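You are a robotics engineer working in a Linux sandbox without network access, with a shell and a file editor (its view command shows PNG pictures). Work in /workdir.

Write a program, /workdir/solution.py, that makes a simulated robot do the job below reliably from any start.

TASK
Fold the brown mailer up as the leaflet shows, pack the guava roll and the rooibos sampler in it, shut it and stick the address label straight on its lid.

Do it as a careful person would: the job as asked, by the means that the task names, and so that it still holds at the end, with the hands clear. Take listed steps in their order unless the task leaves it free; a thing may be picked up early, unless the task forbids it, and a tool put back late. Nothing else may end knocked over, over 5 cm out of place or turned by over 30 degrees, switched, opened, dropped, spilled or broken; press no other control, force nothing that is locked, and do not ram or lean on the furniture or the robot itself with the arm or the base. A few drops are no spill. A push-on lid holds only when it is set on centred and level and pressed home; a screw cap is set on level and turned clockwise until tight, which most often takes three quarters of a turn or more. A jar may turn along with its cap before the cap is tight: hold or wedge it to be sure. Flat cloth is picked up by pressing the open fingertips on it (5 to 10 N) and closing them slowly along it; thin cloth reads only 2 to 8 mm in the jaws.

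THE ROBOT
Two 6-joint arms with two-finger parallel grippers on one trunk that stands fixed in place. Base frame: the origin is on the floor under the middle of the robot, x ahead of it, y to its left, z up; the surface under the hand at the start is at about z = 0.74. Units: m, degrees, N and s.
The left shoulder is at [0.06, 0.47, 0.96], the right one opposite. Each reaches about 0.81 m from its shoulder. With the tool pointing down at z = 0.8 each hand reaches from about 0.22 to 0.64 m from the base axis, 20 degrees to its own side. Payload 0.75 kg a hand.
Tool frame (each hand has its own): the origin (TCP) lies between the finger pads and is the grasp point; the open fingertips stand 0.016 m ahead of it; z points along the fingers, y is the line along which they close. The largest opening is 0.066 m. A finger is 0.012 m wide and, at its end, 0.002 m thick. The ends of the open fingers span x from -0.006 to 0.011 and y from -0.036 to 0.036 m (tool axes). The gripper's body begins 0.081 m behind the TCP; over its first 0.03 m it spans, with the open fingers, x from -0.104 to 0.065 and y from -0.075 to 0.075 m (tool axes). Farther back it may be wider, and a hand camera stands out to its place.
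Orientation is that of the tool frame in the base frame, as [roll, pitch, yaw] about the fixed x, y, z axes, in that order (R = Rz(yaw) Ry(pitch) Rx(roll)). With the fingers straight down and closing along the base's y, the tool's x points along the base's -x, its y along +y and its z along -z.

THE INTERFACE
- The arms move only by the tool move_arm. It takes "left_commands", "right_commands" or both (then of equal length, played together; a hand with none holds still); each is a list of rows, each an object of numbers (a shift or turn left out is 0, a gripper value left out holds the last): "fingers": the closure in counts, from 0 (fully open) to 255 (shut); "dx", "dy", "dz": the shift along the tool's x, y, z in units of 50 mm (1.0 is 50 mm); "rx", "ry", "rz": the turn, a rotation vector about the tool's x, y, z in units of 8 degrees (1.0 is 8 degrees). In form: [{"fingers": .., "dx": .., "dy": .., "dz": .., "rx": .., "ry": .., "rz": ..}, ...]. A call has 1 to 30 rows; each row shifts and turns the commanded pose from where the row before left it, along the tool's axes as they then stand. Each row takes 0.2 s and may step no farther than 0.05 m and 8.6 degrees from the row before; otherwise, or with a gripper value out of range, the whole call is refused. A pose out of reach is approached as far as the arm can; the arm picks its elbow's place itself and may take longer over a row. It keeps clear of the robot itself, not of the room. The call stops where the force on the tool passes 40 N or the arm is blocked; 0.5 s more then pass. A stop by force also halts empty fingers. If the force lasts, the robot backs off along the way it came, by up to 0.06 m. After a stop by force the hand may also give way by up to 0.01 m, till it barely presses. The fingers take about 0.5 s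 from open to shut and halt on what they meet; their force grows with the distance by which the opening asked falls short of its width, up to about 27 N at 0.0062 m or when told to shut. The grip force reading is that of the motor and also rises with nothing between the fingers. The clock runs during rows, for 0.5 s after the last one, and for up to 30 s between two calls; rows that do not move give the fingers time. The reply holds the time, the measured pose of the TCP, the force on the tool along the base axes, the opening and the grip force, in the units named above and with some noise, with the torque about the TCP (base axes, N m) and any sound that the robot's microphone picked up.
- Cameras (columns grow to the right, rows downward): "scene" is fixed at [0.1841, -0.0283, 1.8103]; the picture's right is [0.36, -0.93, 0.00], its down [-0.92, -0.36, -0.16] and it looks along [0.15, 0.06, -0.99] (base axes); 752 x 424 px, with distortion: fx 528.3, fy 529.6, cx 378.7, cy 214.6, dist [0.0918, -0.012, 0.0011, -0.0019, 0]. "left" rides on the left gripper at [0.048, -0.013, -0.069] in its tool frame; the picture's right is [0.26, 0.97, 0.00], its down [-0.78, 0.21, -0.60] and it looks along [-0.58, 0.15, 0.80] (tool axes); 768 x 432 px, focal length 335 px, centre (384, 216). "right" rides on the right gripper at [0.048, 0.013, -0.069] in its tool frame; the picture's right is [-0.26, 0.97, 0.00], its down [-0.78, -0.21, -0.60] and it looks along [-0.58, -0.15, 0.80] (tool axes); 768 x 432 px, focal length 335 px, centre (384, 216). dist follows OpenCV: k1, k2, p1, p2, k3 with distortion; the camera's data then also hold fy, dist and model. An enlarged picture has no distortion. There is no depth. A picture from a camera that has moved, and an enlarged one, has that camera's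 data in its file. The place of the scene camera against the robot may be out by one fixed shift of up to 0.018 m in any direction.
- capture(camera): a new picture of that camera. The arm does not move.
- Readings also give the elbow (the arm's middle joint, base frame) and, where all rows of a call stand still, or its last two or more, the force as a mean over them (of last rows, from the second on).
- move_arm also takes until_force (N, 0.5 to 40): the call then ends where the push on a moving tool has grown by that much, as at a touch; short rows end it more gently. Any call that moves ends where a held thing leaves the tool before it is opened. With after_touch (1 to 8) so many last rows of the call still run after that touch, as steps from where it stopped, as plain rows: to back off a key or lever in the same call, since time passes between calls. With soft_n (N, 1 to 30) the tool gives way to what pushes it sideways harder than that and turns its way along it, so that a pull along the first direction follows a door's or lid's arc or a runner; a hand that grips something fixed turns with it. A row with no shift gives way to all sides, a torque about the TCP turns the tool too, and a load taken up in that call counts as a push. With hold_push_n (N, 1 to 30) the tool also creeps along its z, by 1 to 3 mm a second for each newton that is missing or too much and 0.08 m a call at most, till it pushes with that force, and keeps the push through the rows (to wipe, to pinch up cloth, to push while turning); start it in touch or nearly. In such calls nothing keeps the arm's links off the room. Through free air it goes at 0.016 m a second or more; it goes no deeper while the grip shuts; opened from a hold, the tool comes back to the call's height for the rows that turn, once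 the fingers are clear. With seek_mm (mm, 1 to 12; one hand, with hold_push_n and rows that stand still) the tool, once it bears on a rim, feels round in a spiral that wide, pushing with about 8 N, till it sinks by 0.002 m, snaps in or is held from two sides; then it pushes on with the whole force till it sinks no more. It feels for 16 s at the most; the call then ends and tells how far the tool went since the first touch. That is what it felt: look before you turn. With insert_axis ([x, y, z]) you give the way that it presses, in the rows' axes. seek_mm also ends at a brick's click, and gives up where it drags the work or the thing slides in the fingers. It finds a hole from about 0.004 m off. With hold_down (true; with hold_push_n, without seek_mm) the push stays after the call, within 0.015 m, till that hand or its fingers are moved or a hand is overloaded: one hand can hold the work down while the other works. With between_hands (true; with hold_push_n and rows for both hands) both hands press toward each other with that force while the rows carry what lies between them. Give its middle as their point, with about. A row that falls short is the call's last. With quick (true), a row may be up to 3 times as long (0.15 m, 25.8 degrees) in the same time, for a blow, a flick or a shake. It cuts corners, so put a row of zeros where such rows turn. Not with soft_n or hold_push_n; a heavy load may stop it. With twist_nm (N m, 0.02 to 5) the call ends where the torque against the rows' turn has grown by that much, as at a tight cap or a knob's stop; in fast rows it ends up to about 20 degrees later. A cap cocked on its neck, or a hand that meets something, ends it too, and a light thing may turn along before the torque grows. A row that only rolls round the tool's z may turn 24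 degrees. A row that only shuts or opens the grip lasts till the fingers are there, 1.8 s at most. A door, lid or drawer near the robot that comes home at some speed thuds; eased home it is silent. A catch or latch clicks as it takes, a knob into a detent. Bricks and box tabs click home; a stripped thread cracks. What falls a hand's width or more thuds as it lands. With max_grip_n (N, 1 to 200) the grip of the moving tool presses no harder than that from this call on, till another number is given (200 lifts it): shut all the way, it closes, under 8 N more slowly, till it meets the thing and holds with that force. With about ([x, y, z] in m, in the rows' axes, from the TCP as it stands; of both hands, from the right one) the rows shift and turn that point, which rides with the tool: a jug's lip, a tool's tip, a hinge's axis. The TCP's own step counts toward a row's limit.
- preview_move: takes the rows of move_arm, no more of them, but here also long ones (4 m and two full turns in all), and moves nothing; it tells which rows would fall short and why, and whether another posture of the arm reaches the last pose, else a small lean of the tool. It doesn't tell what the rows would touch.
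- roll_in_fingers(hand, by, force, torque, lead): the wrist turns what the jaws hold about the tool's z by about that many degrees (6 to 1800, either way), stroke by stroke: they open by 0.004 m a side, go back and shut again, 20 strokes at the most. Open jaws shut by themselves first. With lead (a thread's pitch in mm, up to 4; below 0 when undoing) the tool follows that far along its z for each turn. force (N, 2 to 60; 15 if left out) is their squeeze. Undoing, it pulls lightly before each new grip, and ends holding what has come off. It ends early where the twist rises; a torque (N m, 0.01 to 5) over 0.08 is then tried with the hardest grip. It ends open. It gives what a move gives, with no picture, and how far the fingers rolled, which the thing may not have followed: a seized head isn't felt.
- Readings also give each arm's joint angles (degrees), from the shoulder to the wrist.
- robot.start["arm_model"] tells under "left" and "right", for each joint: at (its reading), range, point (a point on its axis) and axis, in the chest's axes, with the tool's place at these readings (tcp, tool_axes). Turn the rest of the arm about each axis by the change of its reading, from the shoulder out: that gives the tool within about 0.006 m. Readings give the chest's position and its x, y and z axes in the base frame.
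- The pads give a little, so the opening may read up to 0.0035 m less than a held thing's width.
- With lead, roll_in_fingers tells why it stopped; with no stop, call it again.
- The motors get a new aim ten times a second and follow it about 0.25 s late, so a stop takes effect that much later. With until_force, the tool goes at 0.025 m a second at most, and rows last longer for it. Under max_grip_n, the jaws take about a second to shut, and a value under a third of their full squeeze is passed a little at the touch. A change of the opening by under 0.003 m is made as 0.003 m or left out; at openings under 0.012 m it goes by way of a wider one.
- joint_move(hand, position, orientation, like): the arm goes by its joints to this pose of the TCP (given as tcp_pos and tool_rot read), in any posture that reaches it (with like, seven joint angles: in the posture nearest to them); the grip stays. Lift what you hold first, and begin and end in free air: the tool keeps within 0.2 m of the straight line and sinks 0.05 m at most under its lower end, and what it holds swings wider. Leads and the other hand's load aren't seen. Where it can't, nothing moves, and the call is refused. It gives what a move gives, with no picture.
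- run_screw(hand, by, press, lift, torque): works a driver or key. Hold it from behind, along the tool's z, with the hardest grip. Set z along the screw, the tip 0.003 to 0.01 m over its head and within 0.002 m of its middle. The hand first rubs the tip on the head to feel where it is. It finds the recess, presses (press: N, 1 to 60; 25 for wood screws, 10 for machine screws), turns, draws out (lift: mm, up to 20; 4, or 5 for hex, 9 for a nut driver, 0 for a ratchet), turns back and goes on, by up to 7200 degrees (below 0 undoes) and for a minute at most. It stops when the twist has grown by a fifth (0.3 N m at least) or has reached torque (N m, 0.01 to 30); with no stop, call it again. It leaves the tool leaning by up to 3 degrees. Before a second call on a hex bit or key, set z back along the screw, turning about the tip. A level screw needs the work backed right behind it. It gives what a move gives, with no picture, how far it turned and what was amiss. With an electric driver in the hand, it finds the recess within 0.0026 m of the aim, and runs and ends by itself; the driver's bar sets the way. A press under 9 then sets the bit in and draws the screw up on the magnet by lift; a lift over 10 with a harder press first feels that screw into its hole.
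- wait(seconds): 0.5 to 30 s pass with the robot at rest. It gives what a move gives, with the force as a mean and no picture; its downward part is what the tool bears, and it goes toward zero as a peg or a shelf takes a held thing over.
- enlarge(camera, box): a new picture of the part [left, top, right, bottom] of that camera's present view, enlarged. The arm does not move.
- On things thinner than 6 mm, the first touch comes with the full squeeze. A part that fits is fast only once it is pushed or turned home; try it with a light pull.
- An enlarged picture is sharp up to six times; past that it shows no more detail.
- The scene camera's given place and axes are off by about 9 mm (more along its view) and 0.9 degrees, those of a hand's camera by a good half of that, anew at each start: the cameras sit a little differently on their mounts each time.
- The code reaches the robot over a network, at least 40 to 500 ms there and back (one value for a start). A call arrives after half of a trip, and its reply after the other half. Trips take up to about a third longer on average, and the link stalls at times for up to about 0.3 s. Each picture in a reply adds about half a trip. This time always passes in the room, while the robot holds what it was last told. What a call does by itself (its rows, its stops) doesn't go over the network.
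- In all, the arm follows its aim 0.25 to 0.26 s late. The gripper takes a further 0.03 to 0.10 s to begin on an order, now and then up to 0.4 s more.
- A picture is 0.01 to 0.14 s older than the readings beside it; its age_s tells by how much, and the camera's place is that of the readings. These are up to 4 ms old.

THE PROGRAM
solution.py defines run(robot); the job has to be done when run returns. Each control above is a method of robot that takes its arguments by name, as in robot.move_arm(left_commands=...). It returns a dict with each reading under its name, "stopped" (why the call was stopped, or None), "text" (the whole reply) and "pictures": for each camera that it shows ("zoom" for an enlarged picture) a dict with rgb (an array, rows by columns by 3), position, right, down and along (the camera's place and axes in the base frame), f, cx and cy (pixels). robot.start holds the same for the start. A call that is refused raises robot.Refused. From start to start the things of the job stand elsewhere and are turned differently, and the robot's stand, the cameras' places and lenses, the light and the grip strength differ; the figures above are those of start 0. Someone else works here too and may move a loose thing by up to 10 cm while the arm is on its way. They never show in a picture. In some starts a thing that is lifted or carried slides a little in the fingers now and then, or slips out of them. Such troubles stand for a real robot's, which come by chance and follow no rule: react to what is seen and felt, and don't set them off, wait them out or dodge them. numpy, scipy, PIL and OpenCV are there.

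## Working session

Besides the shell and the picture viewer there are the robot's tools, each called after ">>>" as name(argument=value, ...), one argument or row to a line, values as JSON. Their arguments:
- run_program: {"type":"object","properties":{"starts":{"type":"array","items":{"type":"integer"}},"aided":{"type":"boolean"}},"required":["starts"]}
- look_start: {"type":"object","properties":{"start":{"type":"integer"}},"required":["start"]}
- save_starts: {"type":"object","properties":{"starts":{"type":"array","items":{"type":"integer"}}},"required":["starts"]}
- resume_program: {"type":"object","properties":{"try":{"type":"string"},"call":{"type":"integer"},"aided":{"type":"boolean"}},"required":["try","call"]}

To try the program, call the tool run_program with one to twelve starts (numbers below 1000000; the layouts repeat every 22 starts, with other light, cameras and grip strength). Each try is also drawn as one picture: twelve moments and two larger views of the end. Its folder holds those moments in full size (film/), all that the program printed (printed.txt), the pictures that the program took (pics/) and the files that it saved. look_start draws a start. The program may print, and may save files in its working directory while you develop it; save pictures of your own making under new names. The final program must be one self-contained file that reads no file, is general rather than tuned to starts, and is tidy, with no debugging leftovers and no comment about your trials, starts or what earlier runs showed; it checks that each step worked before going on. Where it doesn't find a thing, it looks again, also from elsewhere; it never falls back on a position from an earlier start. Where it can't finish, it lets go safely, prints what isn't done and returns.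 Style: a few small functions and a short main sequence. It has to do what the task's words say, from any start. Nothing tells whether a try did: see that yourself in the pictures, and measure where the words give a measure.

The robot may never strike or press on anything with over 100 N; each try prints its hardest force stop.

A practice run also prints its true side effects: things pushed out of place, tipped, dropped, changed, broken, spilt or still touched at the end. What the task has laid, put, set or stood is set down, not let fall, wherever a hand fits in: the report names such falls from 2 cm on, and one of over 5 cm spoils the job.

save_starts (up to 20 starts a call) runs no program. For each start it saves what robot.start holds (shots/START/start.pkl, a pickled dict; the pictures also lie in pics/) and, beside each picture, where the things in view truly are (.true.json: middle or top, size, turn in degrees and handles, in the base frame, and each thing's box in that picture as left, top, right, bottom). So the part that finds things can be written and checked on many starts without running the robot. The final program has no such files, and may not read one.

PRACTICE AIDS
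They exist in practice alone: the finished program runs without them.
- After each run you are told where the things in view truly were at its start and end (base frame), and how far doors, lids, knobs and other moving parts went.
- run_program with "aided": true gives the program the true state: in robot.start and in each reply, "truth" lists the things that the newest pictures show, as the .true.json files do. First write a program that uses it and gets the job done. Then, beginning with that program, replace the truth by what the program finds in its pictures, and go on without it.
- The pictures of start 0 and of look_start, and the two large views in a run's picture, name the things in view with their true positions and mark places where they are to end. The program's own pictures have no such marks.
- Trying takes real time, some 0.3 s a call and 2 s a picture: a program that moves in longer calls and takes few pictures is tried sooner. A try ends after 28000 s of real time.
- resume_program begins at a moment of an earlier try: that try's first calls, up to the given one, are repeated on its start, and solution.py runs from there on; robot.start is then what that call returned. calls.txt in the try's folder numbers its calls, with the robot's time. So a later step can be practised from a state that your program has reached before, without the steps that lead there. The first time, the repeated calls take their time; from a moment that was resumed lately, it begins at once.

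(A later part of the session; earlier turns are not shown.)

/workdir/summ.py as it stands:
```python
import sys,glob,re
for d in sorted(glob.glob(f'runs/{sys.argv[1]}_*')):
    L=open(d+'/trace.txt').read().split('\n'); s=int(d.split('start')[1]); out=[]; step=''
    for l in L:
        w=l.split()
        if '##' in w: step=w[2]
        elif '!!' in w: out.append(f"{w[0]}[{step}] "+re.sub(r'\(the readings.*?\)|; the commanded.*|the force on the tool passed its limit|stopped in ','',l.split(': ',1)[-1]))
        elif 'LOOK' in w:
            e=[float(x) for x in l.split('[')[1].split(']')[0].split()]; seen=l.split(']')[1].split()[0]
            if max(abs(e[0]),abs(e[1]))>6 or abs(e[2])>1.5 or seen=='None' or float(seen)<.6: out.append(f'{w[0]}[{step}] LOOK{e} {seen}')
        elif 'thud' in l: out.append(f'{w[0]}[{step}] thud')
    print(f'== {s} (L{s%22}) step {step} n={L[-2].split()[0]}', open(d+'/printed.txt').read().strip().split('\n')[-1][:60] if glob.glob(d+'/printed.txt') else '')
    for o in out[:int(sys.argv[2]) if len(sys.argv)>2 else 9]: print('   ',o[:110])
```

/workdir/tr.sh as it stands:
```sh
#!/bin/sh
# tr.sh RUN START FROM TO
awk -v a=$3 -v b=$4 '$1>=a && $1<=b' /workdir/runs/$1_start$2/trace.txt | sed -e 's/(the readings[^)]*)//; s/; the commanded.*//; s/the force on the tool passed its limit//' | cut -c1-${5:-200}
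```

>>> run_program(
  starts=[110,111,112,115,116,122,127,129],
  aided=true,
)

```text
start 110: the program ran to its end; ended at 706 s after 288 calls; force stops 1, the hardest at 42 N; side effects: none; picture: runs/063_start110/film.png
truly, at the start (base frame, m): brown mailer middle [0.295, 0.048, 0.741], turned -63.0 degrees; guava roll middle [0.387, 0.362, 0.748], turned -71.0 degrees; brown mailer inside top [0.299, 0.05, 0.743], turned -63.0 degrees; rooibos sampler middle [0.238, 0.34, 0.749], turned -42.0 degrees; address label middle [0.528, -0.259, 0.815], turned -108.0 degrees; brown mailer right outer wall middle [0.351, -0.061, 0.741], turned to -0.0 degrees (shut 90.0, open 0.0); brown mailer right wall top middle [0.366, -0.091, 0.741], turned to 0.0 degrees (shut 90.0, open 0.0); brown mailer right back ear middle [0.423, -0.016, 0.741], turned to 0.0 degrees (shut 90.0, open 0.0); brown mailer right inner wall middle [0.38, -0.119, 0.741], turned to 0.0 degrees (shut 90.0, open 0.0); brown mailer right front ear middle [0.272, -0.092, 0.741], turned to -0.0 degrees (shut 90.0, open 0.0); brown mailer back wall middle [0.372, 0.087, 0.741], turned to -0.0 degrees (shut 90.0, open 0.0); brown mailer front wall middle [0.219, 0.01, 0.741], turned to 0.0 degrees (shut 90.0, open 0.0); brown mailer right lid wing middle [0.495, 0.033, 0.741], turned to 0.0 degrees (shut 90.0, open 0.0); brown mailer lid middle [0.448, 0.125, 0.741], turned to -0.0 degrees (shut 90.0, open 0.0); brown mailer left outer wall middle [0.24, 0.158, 0.741], turned to -0.0 degrees (shut 90.0, open 0.0); brown mailer left back ear middle [0.319, 0.189, 0.741], turned to 0.0 degrees (shut 90.0, open 0.0)
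truly, at the end (base frame, m): brown mailer middle [0.439, -0.141, 0.749], turned -89.0 degrees; guava roll middle [0.387, 0.362, 0.748], turned -71.0 degrees; brown mailer inside top [0.443, -0.141, 0.75], turned -89.0 degrees; rooibos sampler middle [0.238, 0.34, 0.749], turned -42.0 degrees; address label middle [0.528, -0.259, 0.814], turned -108.0 degrees; brown mailer right front ear middle [0.378, -0.256, 0.777], turned to -0.7 degrees (shut 90.0, open 0.0); brown mailer right lid wing middle [0.526, -0.24, 0.867], turned to 1.3 degrees (shut 90.0, open 0.0); brown mailer right inner wall middle [0.441, -0.329, 0.755], turned to 0.1 degrees (shut 90.0, open 0.0); brown mailer right wall top middle [0.44, -0.297, 0.754], turned to -0.0 degrees (shut 90.0, open 0.0); brown mailer right outer wall middle [0.44, -0.264, 0.753], turned to -0.4 degrees (shut 90.0, open 0.0); brown mailer right back ear middle [0.503, -0.254, 0.783], turned to 1.4 degrees (shut 90.0, open 0.0); brown mailer left inner wall middle [0.437, 0.047, 0.745], turned to 0.1 degrees (shut 90.0, open 0.0); brown mailer left wall top middle [0.437, 0.014, 0.745], turned to 0.2 degrees (shut 90.0, open 0.0); label feeder middle [0.568, -0.272, 0.777], turned -108.0 degrees; brown mailer left lid wing middle [0.519, -0.033, 0.86], turned to 13.6 degrees (shut 90.0, open 0.0); brown mailer left front ear middle [0.387, -0.029, 0.771], turned to 25.4 degrees (shut 90.0, open 0.0)
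truly, parts that move: brown mailer right outer wall turns from 90 (shut) to 0 (open) degrees: -0 at the start, -0.4 to 2.9 on the way, -0.4 at the end; brown mailer right wall top turns from 90 (shut) to 0 (open) degrees: 0 at the start, -0.2 to 0.1 on the way, -0 at the end; brown mailer right back ear turns from 90 (shut) to 0 (open) degrees: 0 at the start, -2.9 to 1.4 on the way, 1.4 at the end; brown mailer right inner wall turns from 90 (shut) to 0 (open) degrees: 0 at the start, 0 to 0.2 on the way, 0.1 at the end; brown mailer right front ear turns from 90 (shut) to 0 (open) degrees: -0 at the start, -14.2 to 1.4 on the way, -0.7 at the end; brown mailer back wall turns from 90 (shut) to 0 (open) degrees: -0 at the start, -0 to 76.5 on the way, 70.3 at the end; brown mailer front wall turns from 90 (shut) to 0 (open) degrees: 0 at the start, 0 to 143.1 on the way, 83 at the end; brown mailer right lid wing turns from 90 (shut) to 0 (open) degrees: 0 at the start, 0 to 1.3 on the way, 1.3 at the end
165 Trying to fold the left side: stopped in row 7 (left hand): the force on the tool passed its limit at 42 N (the readings are from after the stop); the commanded pose is now the measured one
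204 Trying to fold the left side: the mailer is not to be made out
243 Trying to fold the left side: the mailer is not to be made out
282 Trying to fold the left side: the mailer is not to be made out
FAILED 6 fold the left side

start 111: the program ran to its end; ended at 1099 s after 510 calls; force stops 0; side effects: none; picture: runs/063_start111/film.png
truly, at the start (base frame, m): brown mailer middle [0.311, -0.003, 0.741], turned -95.0 degrees; guava roll middle [0.492, 0.204, 0.748], turned -67.0 degrees; brown mailer inside top [0.315, -0.004, 0.743], turned -95.0 degrees; rooibos sampler middle [0.326, 0.305, 0.749], turned -117.0 degrees; address label middle [0.241, -0.46, 0.815], turned -96.0 degrees; brown mailer right outer wall middle [0.301, -0.126, 0.741], turned to -0.0 degrees (shut 90.0, open 0.0); brown mailer right back ear middle [0.386, -0.125, 0.741], turned to 0.0 degrees (shut 90.0, open 0.0); brown mailer right wall top middle [0.298, -0.159, 0.741], turned to 0.0 degrees (shut 90.0, open 0.0); brown mailer right inner wall middle [0.296, -0.191, 0.741], turned to 0.0 degrees (shut 90.0, open 0.0); brown mailer back wall middle [0.397, -0.01, 0.741], turned to -0.0 degrees (shut 90.0, open 0.0); brown mailer right front ear middle [0.217, -0.111, 0.741], turned to -0.0 degrees (shut 90.0, open 0.0); brown mailer right lid wing middle [0.473, -0.12, 0.741], turned to 0.0 degrees (shut 90.0, open 0.0); brown mailer front wall middle [0.225, 0.004, 0.741], turned to 0.0 degrees (shut 90.0, open 0.0); brown mailer lid middle [0.481, -0.017, 0.741], turned to -0.0 degrees (shut 90.0, open 0.0); brown mailer left back ear middle [0.404, 0.104, 0.741], turned to 0.0 degrees (shut 90.0, open 0.0); brown mailer left front ear middle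 [0.236, 0.118, 0.741], turned to -0.0 degrees (shut 90.0, open 0.0)
truly, at the end (base frame, m): brown mailer middle [0.39, 0.033, 0.741], turned -94.0 degrees; guava roll middle [0.493, 0.272, 0.748], turned -66.0 degrees; brown mailer inside top [0.394, 0.033, 0.743], turned -94.0 degrees; rooibos sampler middle [0.326, 0.305, 0.749], turned -117.0 degrees; brown mailer right lid wing middle [0.43, -0.073, 0.856], turned to 5.6 degrees (shut 90.0, open 0.0); brown mailer left lid wing middle [0.444, 0.133, 0.856], turned to 2.4 degrees (shut 90.0, open 0.0); brown mailer right inner wall middle [0.378, -0.155, 0.742], turned to 0.0 degrees (shut 90.0, open 0.0); brown mailer right wall top middle [0.38, -0.123, 0.742], turned to 0.0 degrees (shut 90.0, open 0.0); brown mailer left wall top middle [0.396, 0.123, 0.801], turned to 77.6 degrees (shut 90.0, open 0.0); white plug middle [0.388, 0.418, 0.746], turned 168.0 degrees; brown mailer right outer wall middle [0.382, -0.09, 0.741], turned to -0.0 degrees (shut 90.0, open 0.0); brown mailer left outer wall middle [0.396, 0.126, 0.771], turned to 89.7 degrees (shut 90.0, open 0.0); brown mailer left front ear middle [0.364, 0.125, 0.77], turned to 89.5 degrees (shut 90.0, open 0.0); brown mailer right back ear middle [0.415, -0.058, 0.769], turned to 90.5 degrees (shut 90.0, open 0.0); brown mailer left inner wall middle [0.395, 0.119, 0.773], turned to 101.5 degrees (shut 90.0, open 0.0); brown mailer right front ear middle [0.353, -0.052, 0.77], turned to 97.0 degrees (shut 90.0, open 0.0)
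truly, parts that move: brown mailer right outer wall turns from 90 (shut) to 0 (open) degrees: -0 at the start, -0 to 2.8 on the way, -0 at the end; brown mailer right back ear turns from 90 (shut) to 0 (open) degrees: 0 at the start, -5.5 to 156.2 on the way, 90.5 at the end; brown mailer right wall top turns from 90 (shut) to 0 (open) degrees: 0 at the start, -0.1 to 0.1 on the way, 0 at the end; brown mailer right inner wall turns from 90 (shut) to 0 (open) degrees: 0 at the start, 0 to 0.1 on the way, 0 at the end; brown mailer back wall turns from 90 (shut) to 0 (open) degrees: -0 at the start, -0 to 91.5 on the way, 91.2 at the end; brown mailer right front ear turns from 90 (shut) to 0 (open) degrees: -0 at the start, -12.1 to 163.3 on the way, 97 at the end; brown mailer right lid wing turns from 90 (shut) to 0 (open) degrees: 0 at the start, -0.2 to 18.1 on the way, 5.6 at the end; brown mailer front wall turns from 90 (shut) to 0 (open) degrees: 0 at the start, 0 to 142.1 on the way, 90.2 at the end
311 Trying to fold the right side: the side does not come up
375 Trying to fold the right side: the side does not come up
439 Trying to fold the right side: the side does not come up
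503 Trying to fold the right side: the side does not come up
FAILED 8 fold the right side

start 112: the program ran to its end; ended at 383 s after 178 calls; force stops 0; side effects: none; picture: runs/063_start112/film.png
truly, at the start (base frame, m): brown mailer middle [0.355, -0.009, 0.741], turned -117.0 degrees; guava roll middle [0.417, 0.327, 0.748], turned 60.0 degrees; brown mailer inside top [0.359, -0.011, 0.743], turned -117.0 degrees; rooibos sampler middle [0.297, 0.241, 0.749], turned -104.0 degrees; address label middle [0.305, -0.417, 0.815], turned -74.0 degrees; brown mailer right outer wall middle [0.299, -0.119, 0.741], turned to -0.0 degrees (shut 90.0, open 0.0); brown mailer right front ear middle [0.227, -0.072, 0.741], turned to -0.0 degrees (shut 90.0, open 0.0); brown mailer right wall top middle [0.284, -0.148, 0.741], turned to 0.0 degrees (shut 90.0, open 0.0); brown mailer left front ear middle [0.333, 0.132, 0.741], turned to -0.0 degrees (shut 90.0, open 0.0); brown mailer right inner wall middle [0.269, -0.176, 0.741], turned to 0.0 degrees (shut 90.0, open 0.0); brown mailer left outer wall middle [0.412, 0.1, 0.741], turned to -0.0 degrees (shut 90.0, open 0.0); brown mailer right back ear middle [0.378, -0.15, 0.741], turned to 0.0 degrees (shut 90.0, open 0.0); brown mailer front wall middle [0.279, 0.03, 0.741], turned to 0.0 degrees (shut 90.0, open 0.0); brown mailer left wall top middle [0.427, 0.129, 0.741], turned to 0.0 degrees (shut 90.0, open 0.0); brown mailer left inner wall middle [0.442, 0.158, 0.741], turned to 0.0 degrees (shut 90.0, open 0.0); brown mailer back wall middle [0.432, -0.049, 0.741], turned to -0.0 degrees (shut 90.0, open 0.0)
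truly, at the end (base frame, m): brown mailer middle [0.346, 0.031, 0.78], turned -94.0 degrees; guava roll middle [0.417, 0.327, 0.748], turned 60.0 degrees; brown mailer inside top [0.35, 0.031, 0.778], turned -94.0 degrees; rooibos sampler middle [0.297, 0.241, 0.749], turned -104.0 degrees; address label middle [0.305, -0.417, 0.815], turned -74.0 degrees; brown mailer left inner wall middle [0.361, 0.219, 0.78], turned to -0.1 degrees (shut 90.0, open 0.0); brown mailer left front ear middle [0.302, 0.15, 0.843], turned to -0.1 degrees (shut 90.0, open 0.0); brown mailer left wall top middle [0.358, 0.187, 0.78], turned to 0.0 degrees (shut 90.0, open 0.0); brown mailer left outer wall middle [0.356, 0.154, 0.78], turned to 0.0 degrees (shut 90.0, open 0.0); brown mailer right inner wall middle [0.334, -0.157, 0.782], turned to 1.2 degrees (shut 90.0, open 0.0); brown mailer right wall top middle [0.335, -0.124, 0.781], turned to 1.1 degrees (shut 90.0, open 0.0); label feeder middle [0.345, -0.405, 0.777], turned -74.0 degrees; brown mailer left back ear middle [0.425, 0.14, 0.742], turned to -0.0 degrees (shut 90.0, open 0.0); brown mailer right front ear middle [0.285, -0.079, 0.843], turned to 1.2 degrees (shut 90.0, open 0.0); brown mailer right outer wall middle [0.337, -0.092, 0.78], turned to 0.8 degrees (shut 90.0, open 0.0); brown mailer left lid wing middle [0.499, 0.123, 0.776], turned to 7.1 degrees (shut 90.0, open 0.0)
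truly, parts that move: brown mailer right outer wall turns from 90 (shut) to 0 (open) degrees: -0 at the start, -0 to 3.7 on the way, 0.8 at the end; brown mailer right front ear turns from 90 (shut) to 0 (open) degrees: -0 at the start, -0.1 to 1.3 on the way, 1.2 at the end; brown mailer right wall top turns from 90 (shut) to 0 (open) degrees: 0 at the start, -0.2 to 2.7 on the way, 1.1 at the end; brown mailer left front ear turns from 90 (shut) to 0 (open) degrees: -0 at the start, -0.1 to -0 on the way, -0.1 at the end; brown mailer right inner wall turns from 90 (shut) to 0 (open) degrees: 0 at the start, 0 to 1.4 on the way, 1.2 at the end; brown mailer left outer wall turns from 90 (shut) to 0 (open) degrees: -0 at the start, -0 to 3.1 on the way, 0 at the end; brown mailer right back ear turns from 90 (shut) to 0 (open) degrees: 0 at the start, -1.4 to 1.2 on the way, 0.8 at the end; brown mailer front wall turns from 90 (shut) to 0 (open) degrees: 0 at the start, 0 to 47.7 on the way, 23.4 at the end
46 Trying to lay the mailer square: the mailer did not come along
145 Trying to raise the back wall: the back wall does not stand
159 Trying to raise the back wall: the mailer is not to be made out
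167 Trying to raise the back wall: the mailer is not to be made out
174 Trying to raise the back wall: the mailer is not to be made out
FAILED 4 raise the back wall

start 115: the program ran to its end; ended at 391 s after 195 calls; force stops 1, the hardest at 40 N; side effects: none; picture: runs/063_start115/film.png
truly, at the start (base frame, m): brown mailer middle [0.284, -0.131, 0.741], turned -119.0 degrees; guava roll middle [0.528, 0.207, 0.748], turned 27.0 degrees; brown mailer inside top [0.287, -0.133, 0.743], turned -119.0 degrees; rooibos sampler middle [0.323, 0.231, 0.749], turned -140.0 degrees; address label middle [0.296, -0.539, 0.815], turned -101.0 degrees; brown mailer left inner wall middle [0.374, 0.034, 0.741], turned to 0.0 degrees (shut 90.0, open 0.0); brown mailer left wall top middle [0.359, 0.005, 0.741], turned to 0.0 degrees (shut 90.0, open 0.0); brown mailer left front ear middle [0.265, 0.01, 0.741], turned to -0.0 degrees (shut 90.0, open 0.0); brown mailer left outer wall middle [0.343, -0.023, 0.741], turned to -0.0 degrees (shut 90.0, open 0.0); brown mailer right lid wing middle [0.385, -0.304, 0.741], turned to 0.0 degrees (shut 90.0, open 0.0); brown mailer lid middle [0.434, -0.213, 0.741], turned to -0.0 degrees (shut 90.0, open 0.0); brown mailer tuck flap middle [0.504, -0.252, 0.741], turned to -0.0 degrees (shut 90.0, open 0.0); brown mailer left back ear middle [0.413, -0.071, 0.741], turned to 0.0 degrees (shut 90.0, open 0.0); brown mailer right back ear middle [0.303, -0.273, 0.741], turned to 0.0 degrees (shut 90.0, open 0.0); brown mailer back wall middle [0.36, -0.173, 0.741], turned to -0.0 degrees (shut 90.0, open 0.0); brown mailer front wall middle [0.209, -0.09, 0.741], turned to 0.0 degrees (shut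 90.0, open 0.0)
truly, at the end (base frame, m): brown mailer middle [0.32, -0.065, 0.742], turned -99.0 degrees; guava roll middle [0.529, 0.239, 0.748], turned 24.0 degrees; brown mailer inside top [0.324, -0.066, 0.743], turned -99.0 degrees; rooibos sampler middle [0.323, 0.231, 0.749], turned -140.0 degrees; address label middle [0.296, -0.539, 0.815], turned -101.0 degrees; brown mailer right inner wall middle [0.291, -0.251, 0.742], turned to 0.0 degrees (shut 90.0, open 0.0); brown mailer left inner wall middle [0.35, 0.121, 0.742], turned to -0.0 degrees (shut 90.0, open 0.0); brown mailer right wall top middle [0.296, -0.219, 0.742], turned to 0.0 degrees (shut 90.0, open 0.0); brown mailer left wall top middle [0.344, 0.089, 0.742], turned to 0.1 degrees (shut 90.0, open 0.0); brown mailer right outer wall middle [0.301, -0.186, 0.742], turned to 0.0 degrees (shut 90.0, open 0.0); brown mailer left front ear middle [0.254, 0.062, 0.742], turned to 0.0 degrees (shut 90.0, open 0.0); brown mailer left outer wall middle [0.339, 0.057, 0.742], turned to -0.0 degrees (shut 90.0, open 0.0); brown mailer right back ear middle [0.386, -0.192, 0.742], turned to 0.1 degrees (shut 90.0, open 0.0); white plug middle [0.381, 0.356, 0.746], turned 170.0 degrees; brown mailer right front ear middle [0.219, -0.165, 0.742], turned to 0.0 degrees (shut 90.0, open 0.0); brown mailer left back ear middle [0.422, 0.035, 0.742], turned to 0.1 degrees (shut 90.0, open 0.0)
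truly, parts that move: brown mailer left inner wall turns from 90 (shut) to 0 (open) degrees: 0 at the start, 0 to 0 on the way, -0 at the end; brown mailer left wall top turns from 90 (shut) to 0 (open) degrees: 0 at the start, 0 to 0.1 on the way, 0.1 at the end; brown mailer left front ear turns from 90 (shut) to 0 (open) degrees: -0 at the start, -0 to -0 on the way, 0 at the end; brown mailer left outer wall turns from 90 (shut) to 0 (open) degrees: -0 at the start, -0 to -0 on the way, -0 at the end; brown mailer right lid wing turns from 90 (shut) to 0 (open) degrees: 0 at the start, 0 to 0.1 on the way, 0.1 at the end; brown mailer lid turns from 90 (shut) to 0 (open) degrees: -0 at the start, -0 to 0.1 on the way, 0 at the end; brown mailer tuck flap turns from 90 (shut) to 0 (open) degrees: -0 at the start, -0 to 0.1 on the way, 0.1 at the end; brown mailer left back ear turns from 90 (shut) to 0 (open) degrees: 0 at the start, 0 to 0.1 on the way, 0.1 at the end
37 Trying to find the other things and make room: stopped in row 5 (left hand): the force on the tool passed its limit at 40 N (the readings are from after the stop); the commanded pose is now the measured one
116 Trying to raise the back wall: the fingers do not have the wing
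144 Trying to raise the back wall: the fingers do not have the wing
167 Trying to raise the back wall: a pose is out of the left arm's reach
189 Trying to raise the back wall: a pose is out of the left arm's reach
FAILED 4 raise the back wall

start 116: the program ran to its end; ended at 543 s after 237 calls; force stops 3, the hardest at 40 N; side effects: none; picture: runs/063_start116/film.png
truly, at the start (base frame, m): brown mailer middle [0.332, 0.1, 0.741], turned -110.0 degrees; guava roll middle [0.318, 0.341, 0.748], turned -151.0 degrees; brown mailer inside top [0.336, 0.098, 0.743], turned -110.0 degrees; rooibos sampler middle [0.519, 0.345, 0.749], turned 66.0 degrees; address label middle [0.262, -0.351, 0.815], turned -118.0 degrees; brown mailer left inner wall middle [0.398, 0.276, 0.741], turned to 0.0 degrees (shut 90.0, open 0.0); brown mailer left wall top middle [0.387, 0.246, 0.741], turned to 0.0 degrees (shut 90.0, open 0.0); brown mailer right back ear middle [0.371, -0.037, 0.741], turned to 0.0 degrees (shut 90.0, open 0.0); brown mailer right outer wall middle [0.289, -0.015, 0.741], turned to -0.0 degrees (shut 90.0, open 0.0); brown mailer left outer wall middle [0.375, 0.215, 0.741], turned to -0.0 degrees (shut 90.0, open 0.0); brown mailer right wall top middle [0.278, -0.046, 0.741], turned to 0.0 degrees (shut 90.0, open 0.0); brown mailer right inner wall middle [0.266, -0.076, 0.741], turned to 0.0 degrees (shut 90.0, open 0.0); brown mailer left back ear middle [0.452, 0.178, 0.741], turned to 0.0 degrees (shut 90.0, open 0.0); brown mailer right lid wing middle [0.456, -0.057, 0.741], turned to 0.0 degrees (shut 90.0, open 0.0); brown mailer back wall middle [0.413, 0.07, 0.741], turned to -0.0 degrees (shut 90.0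, open 0.0); brown mailer left front ear middle [0.293, 0.237, 0.741], turned to -0.0 degrees (shut 90.0, open 0.0)
truly, at the end (base frame, m): brown mailer middle [0.451, -0.091, 0.742], turned -50.0 degrees; guava roll middle [0.318, 0.341, 0.748], turned -151.0 degrees; brown mailer inside top [0.455, -0.089, 0.743], turned -50.0 degrees; rooibos sampler middle [0.519, 0.345, 0.749], turned 66.0 degrees; address label middle [0.262, -0.351, 0.815], turned -118.0 degrees; brown mailer left lid wing middle [0.45, 0.042, 0.853], turned to 13.7 degrees (shut 90.0, open 0.0); brown mailer left back ear middle [0.421, 0.03, 0.771], turned to 24.3 degrees (shut 90.0, open 0.0); label feeder middle [0.3, -0.37, 0.777], turned -118.0 degrees; brown mailer right front ear middle [0.478, -0.219, 0.769], turned to -0.7 degrees (shut 90.0, open 0.0); brown mailer tuck flap middle [0.539, -0.018, 0.928], turned to 0.1 degrees (shut 90.0, open 0.0); brown mailer lid middle [0.52, -0.033, 0.85], turned to -0.7 degrees (shut 90.0, open 0.0); brown mailer left inner wall middle [0.33, 0.053, 0.742], turned to 0.8 degrees (shut 90.0, open 0.0); brown mailer left wall top middle [0.351, 0.028, 0.742], turned to 0.7 degrees (shut 90.0, open 0.0); brown mailer left outer wall middle [0.372, 0.003, 0.742], turned to -0.0 degrees (shut 90.0, open 0.0); brown mailer right inner wall middle [0.573, -0.235, 0.742], turned to 0.3 degrees (shut 90.0, open 0.0); brown mailer right wall top middle [0.552, -0.21, 0.742], turned to 0.1 degrees (shut 90.0, open 0.0)
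truly, parts that move: brown mailer left inner wall turns from 90 (shut) to 0 (open) degrees: 0 at the start, 0 to 1.1 on the way, 0.8 at the end; brown mailer left wall top turns from 90 (shut) to 0 (open) degrees: 0 at the start, 0 to 1.4 on the way, 0.7 at the end; brown mailer right back ear turns from 90 (shut) to 0 (open) degrees: 0 at the start, -12.6 to 0 on the way, -0.5 at the end; brown mailer right outer wall turns from 90 (shut) to 0 (open) degrees: -0 at the start, -0.5 to 3.6 on the way, 0 at the end; brown mailer left outer wall turns from 90 (shut) to 0 (open) degrees: -0 at the start, -3.8 to 3.6 on the way, -0 at the end; brown mailer right wall top turns from 90 (shut) to 0 (open) degrees: 0 at the start, -0.1 to 0.1 on the way, 0.1 at the end; brown mailer right inner wall turns from 90 (shut) to 0 (open) degrees: 0 at the start, 0 to 0.3 on the way, 0.3 at the end; brown mailer left back ear turns from 90 (shut) to 0 (open) degrees: 0 at the start, -12.6 to 45.4 on the way, 24.3 at the end
142 Trying to raise the front wall: stopped in row 20 (right hand): the force on the tool passed its limit at 40 N (the readings are from after the stop); the commanded pose is now the measured one
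180 Trying to fold the left side: stopped in row 11 (left hand): the force on the tool passed its limit at 40 N (the readings are from after the stop); the commanded pose is now the measured one
213 Trying to fold the left side: stopped in row 4 (left hand): the force on the tool passed its limit at 40 N (the readings are from after the stop); the commanded pose is now the measured one
227 Trying to fold the left side: a wrist would have to swing round on the way
233 Trying to fold the left side: a pose is out of the right arm's reach
FAILED 6 fold the left side

start 122: the program ran to its end; ended at 435 s after 208 calls; force stops 0; side effects: none; picture: runs/063_start122/film.png
truly, at the start (base frame, m): brown mailer middle [0.319, -0.14, 0.741], turned -121.0 degrees; guava roll middle [0.534, 0.146, 0.748], turned -96.0 degrees; brown mailer inside top [0.323, -0.142, 0.743], turned -121.0 degrees; rooibos sampler middle [0.353, 0.22, 0.749], turned -41.0 degrees; address label middle [0.295, -0.448, 0.815], turned -99.0 degrees; brown mailer right lid wing middle [0.414, -0.317, 0.741], turned to 0.0 degrees (shut 90.0, open 0.0); brown mailer lid middle [0.466, -0.227, 0.741], turned to -0.0 degrees (shut 90.0, open 0.0); brown mailer right back ear middle [0.334, -0.282, 0.741], turned to 0.0 degrees (shut 90.0, open 0.0); brown mailer back wall middle [0.393, -0.184, 0.741], turned to -0.0 degrees (shut 90.0, open 0.0); brown mailer tuck flap middle [0.535, -0.268, 0.741], turned to -0.0 degrees (shut 90.0, open 0.0); label feeder middle [0.336, -0.454, 0.777], turned -99.0 degrees; brown mailer right outer wall middle [0.257, -0.246, 0.741], turned to -0.0 degrees (shut 90.0, open 0.0); brown mailer left lid wing middle [0.519, -0.138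, 0.741], turned to 0.0 degrees (shut 90.0, open 0.0); brown mailer right wall top middle [0.24, -0.275, 0.741], turned to 0.0 degrees (shut 90.0, open 0.0); brown mailer right inner wall middle [0.223, -0.302, 0.741], turned to 0.0 degrees (shut 90.0, open 0.0); brown mailer left back ear middle [0.45, -0.085, 0.741], turned to 0.0 degrees (shut 90.0, open 0.0)
truly, at the end (base frame, m): brown mailer middle [0.271, 0.017, 0.774], turned -92.0 degrees; guava roll middle [0.531, 0.206, 0.748], turned -93.0 degrees; brown mailer inside top [0.275, 0.017, 0.773], turned -92.0 degrees; rooibos sampler middle [0.351, 0.26, 0.749], turned -39.0 degrees; address label middle [0.295, -0.448, 0.815], turned -99.0 degrees; brown mailer left inner wall middle [0.279, 0.205, 0.776], turned to 1.0 degrees (shut 90.0, open 0.0); brown mailer right inner wall middle [0.266, -0.171, 0.776], turned to 1.2 degrees (shut 90.0, open 0.0); brown mailer left front ear middle [0.21, 0.134, 0.827], turned to 1.2 degrees (shut 90.0, open 0.0); brown mailer left wall top middle [0.277, 0.173, 0.775], turned to 1.1 degrees (shut 90.0, open 0.0); brown mailer right front ear middle [0.202, -0.095, 0.827], turned to 1.2 degrees (shut 90.0, open 0.0); brown mailer right wall top middle [0.266, -0.139, 0.775], turned to 1.1 degrees (shut 90.0, open 0.0); brown mailer left outer wall middle [0.276, 0.14, 0.775], turned to 0.3 degrees (shut 90.0, open 0.0); brown mailer right outer wall middle [0.267, -0.106, 0.775], turned to 0.3 degrees (shut 90.0, open 0.0); brown mailer right back ear middle [0.342, -0.1, 0.742], turned to 1.0 degrees (shut 90.0, open 0.0); brown mailer left back ear middle [0.35, 0.129, 0.742], turned to 0.0 degrees (shut 90.0, open 0.0); brown mailer front wall middle [0.205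, 0.019, 0.828], turned to 11.0 degrees (shut 90.0, open 0.0)
truly, parts that move: brown mailer right lid wing turns from 90 (shut) to 0 (open) degrees: 0 at the start, -1.8 to 0.8 on the way, 0.8 at the end; brown mailer lid turns from 90 (shut) to 0 (open) degrees: -0 at the start, -1.8 to 54.7 on the way, 35.5 at the end; brown mailer right back ear turns from 90 (shut) to 0 (open) degrees: 0 at the start, -1 to 2.2 on the way, 1 at the end; brown mailer back wall turns from 90 (shut) to 0 (open) degrees: -0 at the start, -0 to 39.4 on the way, 34.5 at the end; brown mailer tuck flap turns from 90 (shut) to 0 (open) degrees: -0 at the start, -0 to 0.4 on the way, 0.4 at the end; brown mailer right outer wall turns from 90 (shut) to 0 (open) degrees: -0 at the start, -0 to 5.6 on the way, 0.3 at the end; brown mailer left lid wing turns from 90 (shut) to 0 (open) degrees: 0 at the start, -7.8 to 43.1 on the way, 2.1 at the end; brown mailer right wall top turns from 90 (shut) to 0 (open) degrees: 0 at the start, -0.2 to 1.7 on the way, 1.1 at the end
60 Trying to lay the mailer square: the mailer did not come along
159 Trying to raise the back wall: the back wall does not stand
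173 Trying to raise the back wall: the mailer is not to be made out
188 Trying to raise the back wall: the mailer is not to be made out
203 Trying to raise the back wall: the mailer is not to be made out
FAILED 4 raise the back wall

start 127: the program ran to its end; ended at 373 s after 165 calls; force stops 0; side effects: none; picture: runs/063_start127/film.png
truly, at the start (base frame, m): brown mailer middle [0.325, -0.055, 0.741], turned -121.0 degrees; guava roll middle [0.546, 0.155, 0.748], turned 113.0 degrees; brown mailer inside top [0.329, -0.057, 0.743], turned -121.0 degrees; rooibos sampler middle [0.43, 0.278, 0.749], turned -130.0 degrees; address label middle [0.299, -0.433, 0.815], turned -87.0 degrees; brown mailer right back ear middle [0.339, -0.197, 0.741], turned to 0.0 degrees (shut 90.0, open 0.0); brown mailer right lid wing middle [0.42, -0.232, 0.741], turned to 0.0 degrees (shut 90.0, open 0.0); brown mailer right outer wall middle [0.262, -0.161, 0.741], turned to -0.0 degrees (shut 90.0, open 0.0); brown mailer right wall top middle [0.246, -0.189, 0.741], turned to 0.0 degrees (shut 90.0, open 0.0); brown mailer right inner wall middle [0.229, -0.217, 0.741], turned to 0.0 degrees (shut 90.0, open 0.0); brown mailer back wall middle [0.399, -0.099, 0.741], turned to -0.0 degrees (shut 90.0, open 0.0); brown mailer lid middle [0.472, -0.142, 0.741], turned to -0.0 degrees (shut 90.0, open 0.0); label feeder middle [0.341, -0.431, 0.777], turned -87.0 degrees; brown mailer left front ear middle [0.311, 0.087, 0.741], turned to -0.0 degrees (shut 90.0, open 0.0); brown mailer left wall top middle [0.405, 0.079, 0.741], turned to 0.0 degrees (shut 90.0, open 0.0); brown mailer left inner wall middle [0.421, 0.107, 0.741], turned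 to 0.0 degrees (shut 90.0, open 0.0)
truly, at the end (base frame, m): brown mailer middle [0.35, -0.003, 0.778], turned -95.0 degrees; guava roll middle [0.546, 0.155, 0.748], turned 113.0 degrees; brown mailer inside top [0.354, -0.004, 0.776], turned -95.0 degrees; rooibos sampler middle [0.43, 0.278, 0.749], turned -130.0 degrees; address label middle [0.299, -0.433, 0.815], turned -87.0 degrees; brown mailer left front ear middle [0.303, 0.116, 0.838], turned to -0.0 degrees (shut 90.0, open 0.0); brown mailer left inner wall middle [0.365, 0.184, 0.778], turned to -0.0 degrees (shut 90.0, open 0.0); brown mailer left wall top middle [0.363, 0.152, 0.778], turned to 0.1 degrees (shut 90.0, open 0.0); brown mailer left outer wall middle [0.36, 0.119, 0.778], turned to 0.0 degrees (shut 90.0, open 0.0); brown mailer right inner wall middle [0.336, -0.191, 0.779], turned to 0.8 degrees (shut 90.0, open 0.0); label feeder middle [0.341, -0.431, 0.777], turned -87.0 degrees; brown mailer right wall top middle [0.338, -0.159, 0.778], turned to 1.1 degrees (shut 90.0, open 0.0); brown mailer left back ear middle [0.431, 0.105, 0.742], turned to -0.0 degrees (shut 90.0, open 0.0); brown mailer right front ear middle [0.284, -0.113, 0.839], turned to 1.3 degrees (shut 90.0, open 0.0); brown mailer left lid wing middle [0.501, 0.088, 0.78], turned to 6.1 degrees (shut 90.0, open 0.0); brown mailer right outer wall middle [0.34, -0.126, 0.778], turned to 0.6 degrees (shut 90.0, open 0.0)
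truly, parts that move: brown mailer right back ear turns from 90 (shut) to 0 (open) degrees: 0 at the start, -1.3 to 0.8 on the way, 0.8 at the end; brown mailer right lid wing turns from 90 (shut) to 0 (open) degrees: 0 at the start, -2.9 to 0.1 on the way, -1.2 at the end; brown mailer right outer wall turns from 90 (shut) to 0 (open) degrees: -0 at the start, -0 to 4 on the way, 0.6 at the end; brown mailer right wall top turns from 90 (shut) to 0 (open) degrees: 0 at the start, -0.2 to 2 on the way, 1.1 at the end; brown mailer right inner wall turns from 90 (shut) to 0 (open) degrees: 0 at the start, 0 to 0.8 on the way, 0.8 at the end; brown mailer back wall turns from 90 (shut) to 0 (open) degrees: -0 at the start, -0.1 to 43.7 on the way, 38.8 at the end; brown mailer lid turns from 90 (shut) to 0 (open) degrees: -0 at the start, -1.1 to 43.2 on the way, 41.4 at the end; brown mailer left front ear turns from 90 (shut) to 0 (open) degrees: -0 at the start, -0 to -0 on the way, -0 at the end
132 Trying to raise the back wall: the back wall does not stand
146 Trying to raise the back wall: the mailer is not to be made out
154 Trying to raise the back wall: the mailer is not to be made out
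161 Trying to raise the back wall: the mailer is not to be made out
FAILED 4 raise the back wall

start 129: the program ran to its end; ended at 57 s after 24 calls; force stops 0; side effects: none; picture: runs/063_start129/film.png
truly, at the start (base frame, m): brown mailer middle [0.295, -0.061, 0.741], turned -73.0 degrees; guava roll middle [0.489, 0.389, 0.748], turned -117.0 degrees; brown mailer inside top [0.299, -0.06, 0.743], turned -73.0 degrees; rooibos sampler middle [0.238, 0.302, 0.749], turned -64.0 degrees; address label middle [0.407, -0.339, 0.815], turned -78.0 degrees; brown mailer left lid wing middle [0.428, 0.089, 0.741], turned to 0.0 degrees (shut 90.0, open 0.0); brown mailer front wall middle [0.213, -0.087, 0.741], turned to 0.0 degrees (shut 90.0, open 0.0); brown mailer left back ear middle [0.342, 0.074, 0.741], turned to 0.0 degrees (shut 90.0, open 0.0); brown mailer right outer wall middle [0.332, -0.179, 0.741], turned to -0.0 degrees (shut 90.0, open 0.0); dryer leaflet middle [0.691, 0.205, 0.873], turned 93.0 degrees; brown mailer right front ear middle [0.248, -0.196, 0.741], turned to -0.0 degrees (shut 90.0, open 0.0); brown mailer back wall middle [0.377, -0.036, 0.741], turned to -0.0 degrees (shut 90.0, open 0.0); brown mailer right wall top middle [0.342, -0.21, 0.741], turned to 0.0 degrees (shut 90.0, open 0.0); brown mailer right back ear middle [0.41, -0.146, 0.741], turned to 0.0 degrees (shut 90.0, open 0.0); brown mailer left inner wall middle [0.239, 0.118, 0.741], turned to 0.0 degrees (shut 90.0, open 0.0); brown mailer left outer wall middle [0.259, 0.056, 0.741], turned to -0.0 degrees (shut 90.0, open 0.0)
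truly, at the end (base frame, m): brown mailer middle [0.295, -0.061, 0.741], turned -73.0 degrees; guava roll middle [0.489, 0.389, 0.748], turned -117.0 degrees; brown mailer inside top [0.299, -0.06, 0.743], turned -73.0 degrees; rooibos sampler middle [0.238, 0.302, 0.749], turned -64.0 degrees; address label middle [0.407, -0.339, 0.815], turned -78.0 degrees; brown mailer right inner wall middle [0.351, -0.241, 0.741], turned to 0.0 degrees (shut 90.0, open 0.0); brown mailer right wall top middle [0.342, -0.21, 0.741], turned to 0.0 degrees (shut 90.0, open 0.0); brown mailer right outer wall middle [0.332, -0.179, 0.741], turned to -0.0 degrees (shut 90.0, open 0.0); brown mailer right front ear middle [0.248, -0.196, 0.741], turned to -0.0 degrees (shut 90.0, open 0.0); label feeder middle [0.448, -0.33, 0.777], turned -78.0 degrees; brown mailer right back ear middle [0.41, -0.146, 0.741], turned to 0.0 degrees (shut 90.0, open 0.0); brown mailer left inner wall middle [0.239, 0.118, 0.741], turned to 0.0 degrees (shut 90.0, open 0.0); brown mailer left wall top middle [0.249, 0.088, 0.741], turned to 0.0 degrees (shut 90.0, open 0.0); brown mailer left back ear middle [0.342, 0.074, 0.741], turned to 0.0 degrees (shut 90.0, open 0.0); brown mailer front wall middle [0.213, -0.087, 0.741], turned to 0.0 degrees (shut 90.0, open 0.0); brown mailer left lid wing middle [0.428, 0.089, 0.741], turned to 0.0 degrees (shut 90.0, open 0.0)
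truly, parts that move: brown mailer left lid wing turns from 90 (shut) to 0 (open) degrees: 0 at the start, 0 to 0 on the way, 0 at the end; brown mailer front wall turns from 90 (shut) to 0 (open) degrees: 0 at the start, 0 to 0 on the way, 0 at the end; brown mailer left back ear turns from 90 (shut) to 0 (open) degrees: 0 at the start, 0 to 0 on the way, 0 at the end; brown mailer right outer wall turns from 90 (shut) to 0 (open) degrees: -0 at the start, -0 to -0 on the way, -0 at the end; brown mailer right front ear turns from 90 (shut) to 0 (open) degrees: -0 at the start, -0 to -0 on the way, -0 at the end; brown mailer back wall turns from 90 (shut) to 0 (open) degrees: -0 at the start, -0 to -0 on the way, -0 at the end; brown mailer right wall top turns from 90 (shut) to 0 (open) degrees: 0 at the start, 0 to 0 on the way, 0 at the end; brown mailer right back ear turns from 90 (shut) to 0 (open) degrees: 0 at the start, 0 to 0 on the way, 0 at the end
2 Trying to find the mailer: the mailer is not to be seen
8 Trying to find the mailer: the mailer is not to be seen
14 Trying to find the mailer: the mailer is not to be seen
20 Trying to find the mailer: the mailer is not to be seen
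FAILED 0 find the mailer
```

```bash
cd /workdir; python summ.py 063
```

```text
== 110 (L0) step 6 n=288 FAILED 6 fold the left side
    139[5] LOOK[1.6, -2.4, 0.2] 0.56
    165[6] row 7 (left hand):  at 42 N 
    204[6] LOOK[-51.2, -41.6, 13.1] None
    204[6] the mailer is not to be made out
    217[6] LOOK[1.7, -1.8, 0.1] 0.5
    243[6] LOOK[-38.0, 24.5, -12.0] None
    243[6] the mailer is not to be made out
    256[6] LOOK[2.0, -2.2, 0.4] 0.52
    282[6] LOOK[-55.3, -25.7, -0.8] None
== 111 (L1) step 8 n=510 FAILED 8 fold the right side
    311[8] the side does not come up
    375[8] the side does not come up
    439[8] LOOK[-2.9, 1.7, -0.0] 0.59
    439[8] the side does not come up
    492[8] LOOK[-2.4, 1.5, -0.1] 0.59
    503[8] the side does not come up
== 112 (L2) step 4 n=178 FAILED 4 raise the back wall
    46[2] the mailer did not come along
    145[4] the back wall does not stand
    159[4] LOOK[33.4, 41.9, 2.1] None
    159[4] the mailer is not to be made out
    167[4] LOOK[33.2, 41.1, 2.5] None
    167[4] the mailer is not to be made out
    174[4] LOOK[33.2, 41.1, 2.5] None
    174[4] the mailer is not to be made out
== 115 (L5) step 4 n=195 FAILED 4 raise the back wall
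    37[1] row 5 (left hand):  at 40 N 
    116[4] the fingers do not have the wing
    144[4] the fingers do not have the wing
    167[4] a pose is out of the left arm's reach
    189[4] a pose is out of the left arm's reach
== 116 (L6) step 6 n=237 FAILED 6 fold the left side
    80[4] LOOK[-1.8, 7.6, -0.5] 0.92
    87[4] LOOK[-1.8, 7.4, -0.1] 0.83
    112[4] LOOK[-0.9, 7.1, 0.1] 0.92
    131[4] LOOK[-1.7, 7.6, 0.4] 0.95
    138[5] LOOK[-1.6, 7.8, 0.2] 0.79
    142[5] row 20 (right hand):  at 40 N 
    155[5] LOOK[-2.2, 7.7, 0.0] 0.54
    168[5] LOOK[-0.9, 7.0, -0.5] 0.86
    175[6] LOOK[-1.0, 7.3, -0.1] 0.69
== 122 (L12) step 4 n=208 FAILED 4 raise the back wall
    60[2] the mailer did not come along
    159[4] the back wall does not stand
    173[4] LOOK[31.4, 47.4, -0.4] None
    173[4] the mailer is not to be made out
    188[4] LOOK[30.1, 50.7, 0.5] None
    188[4] the mailer is not to be made out
    196[4] LOOK[-0.7, -10.7, -0.5] 0.51
    203[4] LOOK[-2.6, -45.6, -3.4] None
    203[4] the mailer is not to be made out
== 127 (L17) step 4 n=165 FAILED 4 raise the back wall
    132[4] the back wall does not stand
    146[4] LOOK[40.2, 38.7, 4.4] None
    146[4] the mailer is not to be made out
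    154[4] LOOK[40.9, 39.1, 4.7] None
    154[4] the mailer is not to be made out
    161[4] LOOK[40.9, 39.1, 4.7] None
    161[4] the mailer is not to be made out
== 129 (L19) step 0 n=24 FAILED 0 find the mailer
    2[0] the mailer is not to be seen
    8[0] the mailer is not to be seen
    14[0] the mailer is not to be seen
    20[0] the mailer is not to be seen
```

```bash
cd /workdir; ./tr.sh 063 112 112 133 170; echo; ./tr.sh 063 127 105 120 170; echo;  ./tr.sh 063 122 140 146 170
```

```text
112 pinch_fla:936 L(-104,189,24)e(-4,4,5)F(-11,-10,12)g2.0 B(-3,6,2,-2) LG=43 
113 pinch_fla:938 R(35,184,53)e(-0,-1,-1)F(-5,6,-8)g0.0 B(-2,5,2,-3) 
114 crease_fr:946 R(-13,-67,54)e(-3,5,4)F(-5,1,-6)g0.0 B(-2,6,2,-3) 
115 press:737 R(-10,-69,15)e(-0,3,4)F(-3,2,4)g0.0 B(-2,6,2,-3) 
116 press:738 R(-11,-69,6)e(-1,3,2)F(-2,1,3)g0.0 B(-2,6,2,-3) 
117 press:739 R(-9,-69,3)e(1,3,0)F(7,-3,21)g0.0 B(-2,6,2,-3) 
118 crease_fr:948 L(-113,103,184)e(-6,4,-3)F(1,14,-8)g2.0 B(-3,-13,44,-3)t48 LG=4 LoW=3 RoW=4 bW=5 fW=48 
119 crease_fr:950 B(-3,-13,44,-3)t48 
120 crease_fr:951 L(-107,165,109)e(-1,1,9)F(-9,-12,3)g2.0 B(-1,1,24,-3)t24 LG=21 bW=1 fW=24 
121 crease_fr:952 R(-13,-67,56)e(-3,5,3)F(0,0,-7)g0.0 B(2,1,25,-3)t23 RoW=1 
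122 crease_fr:953 L(-102,176,45)e(0,-3,1)F(-8,-12,5)g1.7 B(16,9,3,2)t1 LG=38 Lid=8 bW=4 
123 stand_by:749 R(254,-10,160)e(-1,1,0)F(-7,8,-0)g66.0 B(16,10,2,2)t1 
126 crease_fr:956 LOOK [-0.5 -2.4  0.8] 0.83 wallb=8 lid=5 wallf=23 wingL=38 | LG=38 Lid=8 bW=4
127 raise_bac:964 R(197,3,101)e(-3,3,1)F(6,-6,2)g66.0 B(1,2,2,-1)t1 
128 press:737 R(198,-0,13)e(-2,-0,2)F(-0,2,5)g66.0 B(1,2,2,-1)t1 
129 press:738 R(199,-1,4)e(-1,-1,0)F(2,-2,5)g66.0 B(1,2,2,-1)t1 
130 press:739 R(199,-2,3)e(-1,-2,0)F(3,-4,17)g65.6 B(2,2,2,-1) 
131 raise_bac:967 L(-109,-41,87)e(-2,9,14)F(-10,4,13)g4.4 B(7,-24,2,7) LG=-3 
132 raise_bac:968 B(8,-24,2,7) 
133 raise_bac:971 L(-108,61,132)e(-1,-2,2)F(-9,-9,5)g1.7 B(11,-27,16,8)t6 Lid=43 RWT=3 

105 crease_fr:948 L(-113,106,182)e(-6,7,-5)F(1,16,-8)g2.0 B(-1,-13,42,-2)t46 LG=3 LoW=4 RoW=4 bW=6 fW=46 
106 crease_fr:950 B(-1,-13,43,-2)t46 
107 crease_fr:951 L(-107,166,108)e(-1,1,8)F(-8,-15,4)g2.0 B(-0,0,24,-2)t23 LG=21 bW=1 fW=23 
108 crease_fr:952 R(-12,-67,55)e(-2,5,2)F(0,-1,-6)g0.0 B(3,0,25,-2)t23 LoW=1 RoW=1 
109 crease_fr:953 L(-102,180,43)e(-0,0,-0)F(-6,-13,6)g1.8 B(18,11,2,3)t1 LG=37 Lid=8 bW=4 
110 stand_by:749 R(255,2,161)e(-1,2,1)F(-5,9,0)g65.6 B(17,12,2,3)t1 
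113 crease_fr:956 LOOK [-0.4 -2.1  0.1] 0.85 wallb=9 lid=5 wallf=22 wingL=37 | LG=37 Lid=8 bW=4
114 raise_bac:964 R(198,3,102)e(-2,3,2)F(6,-7,2)g65.6 B(0,2,2,-0)t1 
115 press:737 R(198,1,14)e(-2,1,3)F(-1,1,5)g65.6 B(0,2,2,-0)t1 
116 press:738 R(198,1,6)e(-2,1,2)F(-1,1,5)g65.6 B(0,2,2,-0)t1 
117 press:739 R(199,-0,3)e(-1,-0,-0)F(-0,-1,15)g65.3 B(0,1,2,-0) 
118 raise_bac:967 L(-108,-35,88)e(-1,15,15)F(-7,5,14)g4.4 B(6,-23,1,7) LG=-6 
119 raise_bac:968 B(6,-23,1,7) 
120 raise_bac:971 L(-108,66,130)e(-1,3,0)F(-10,-8,6)g1.8 B(8,-24,13,7)t5 LG=-1 Lid=43 

140 crease_fr:956 LOOK [-0.8 -2.9 -0.4] 0.94 wallb=9 lid=4 wallf=22 wingL=36 | LG=37 Lid=8 bW=4
141 raise_bac:964 R(196,2,105)e(-4,2,5)F(5,-7,3)g65.8 B(1,3,3,0)t1 
142 press:737 R(195,3,16)e(-5,3,5)F(-1,2,5)g65.8 B(1,3,3,0)t1 
143 press:738 R(196,2,9)e(-4,2,5)F(1,-1,5)g65.8 B(1,3,3,0)t1 
144 press:739 R(197,-2,3)e(-3,-2,-0)F(2,-2,9)g66.0 B(1,3,3,0)t1 
145 raise_bac:967 L(-106,-38,88)e(1,12,14)F(-1,6,12)g3.9 B(10,-31,2,10) LG=-7 RoW=0 
146 raise_bac:968 B(10,-31,2,10) 
```

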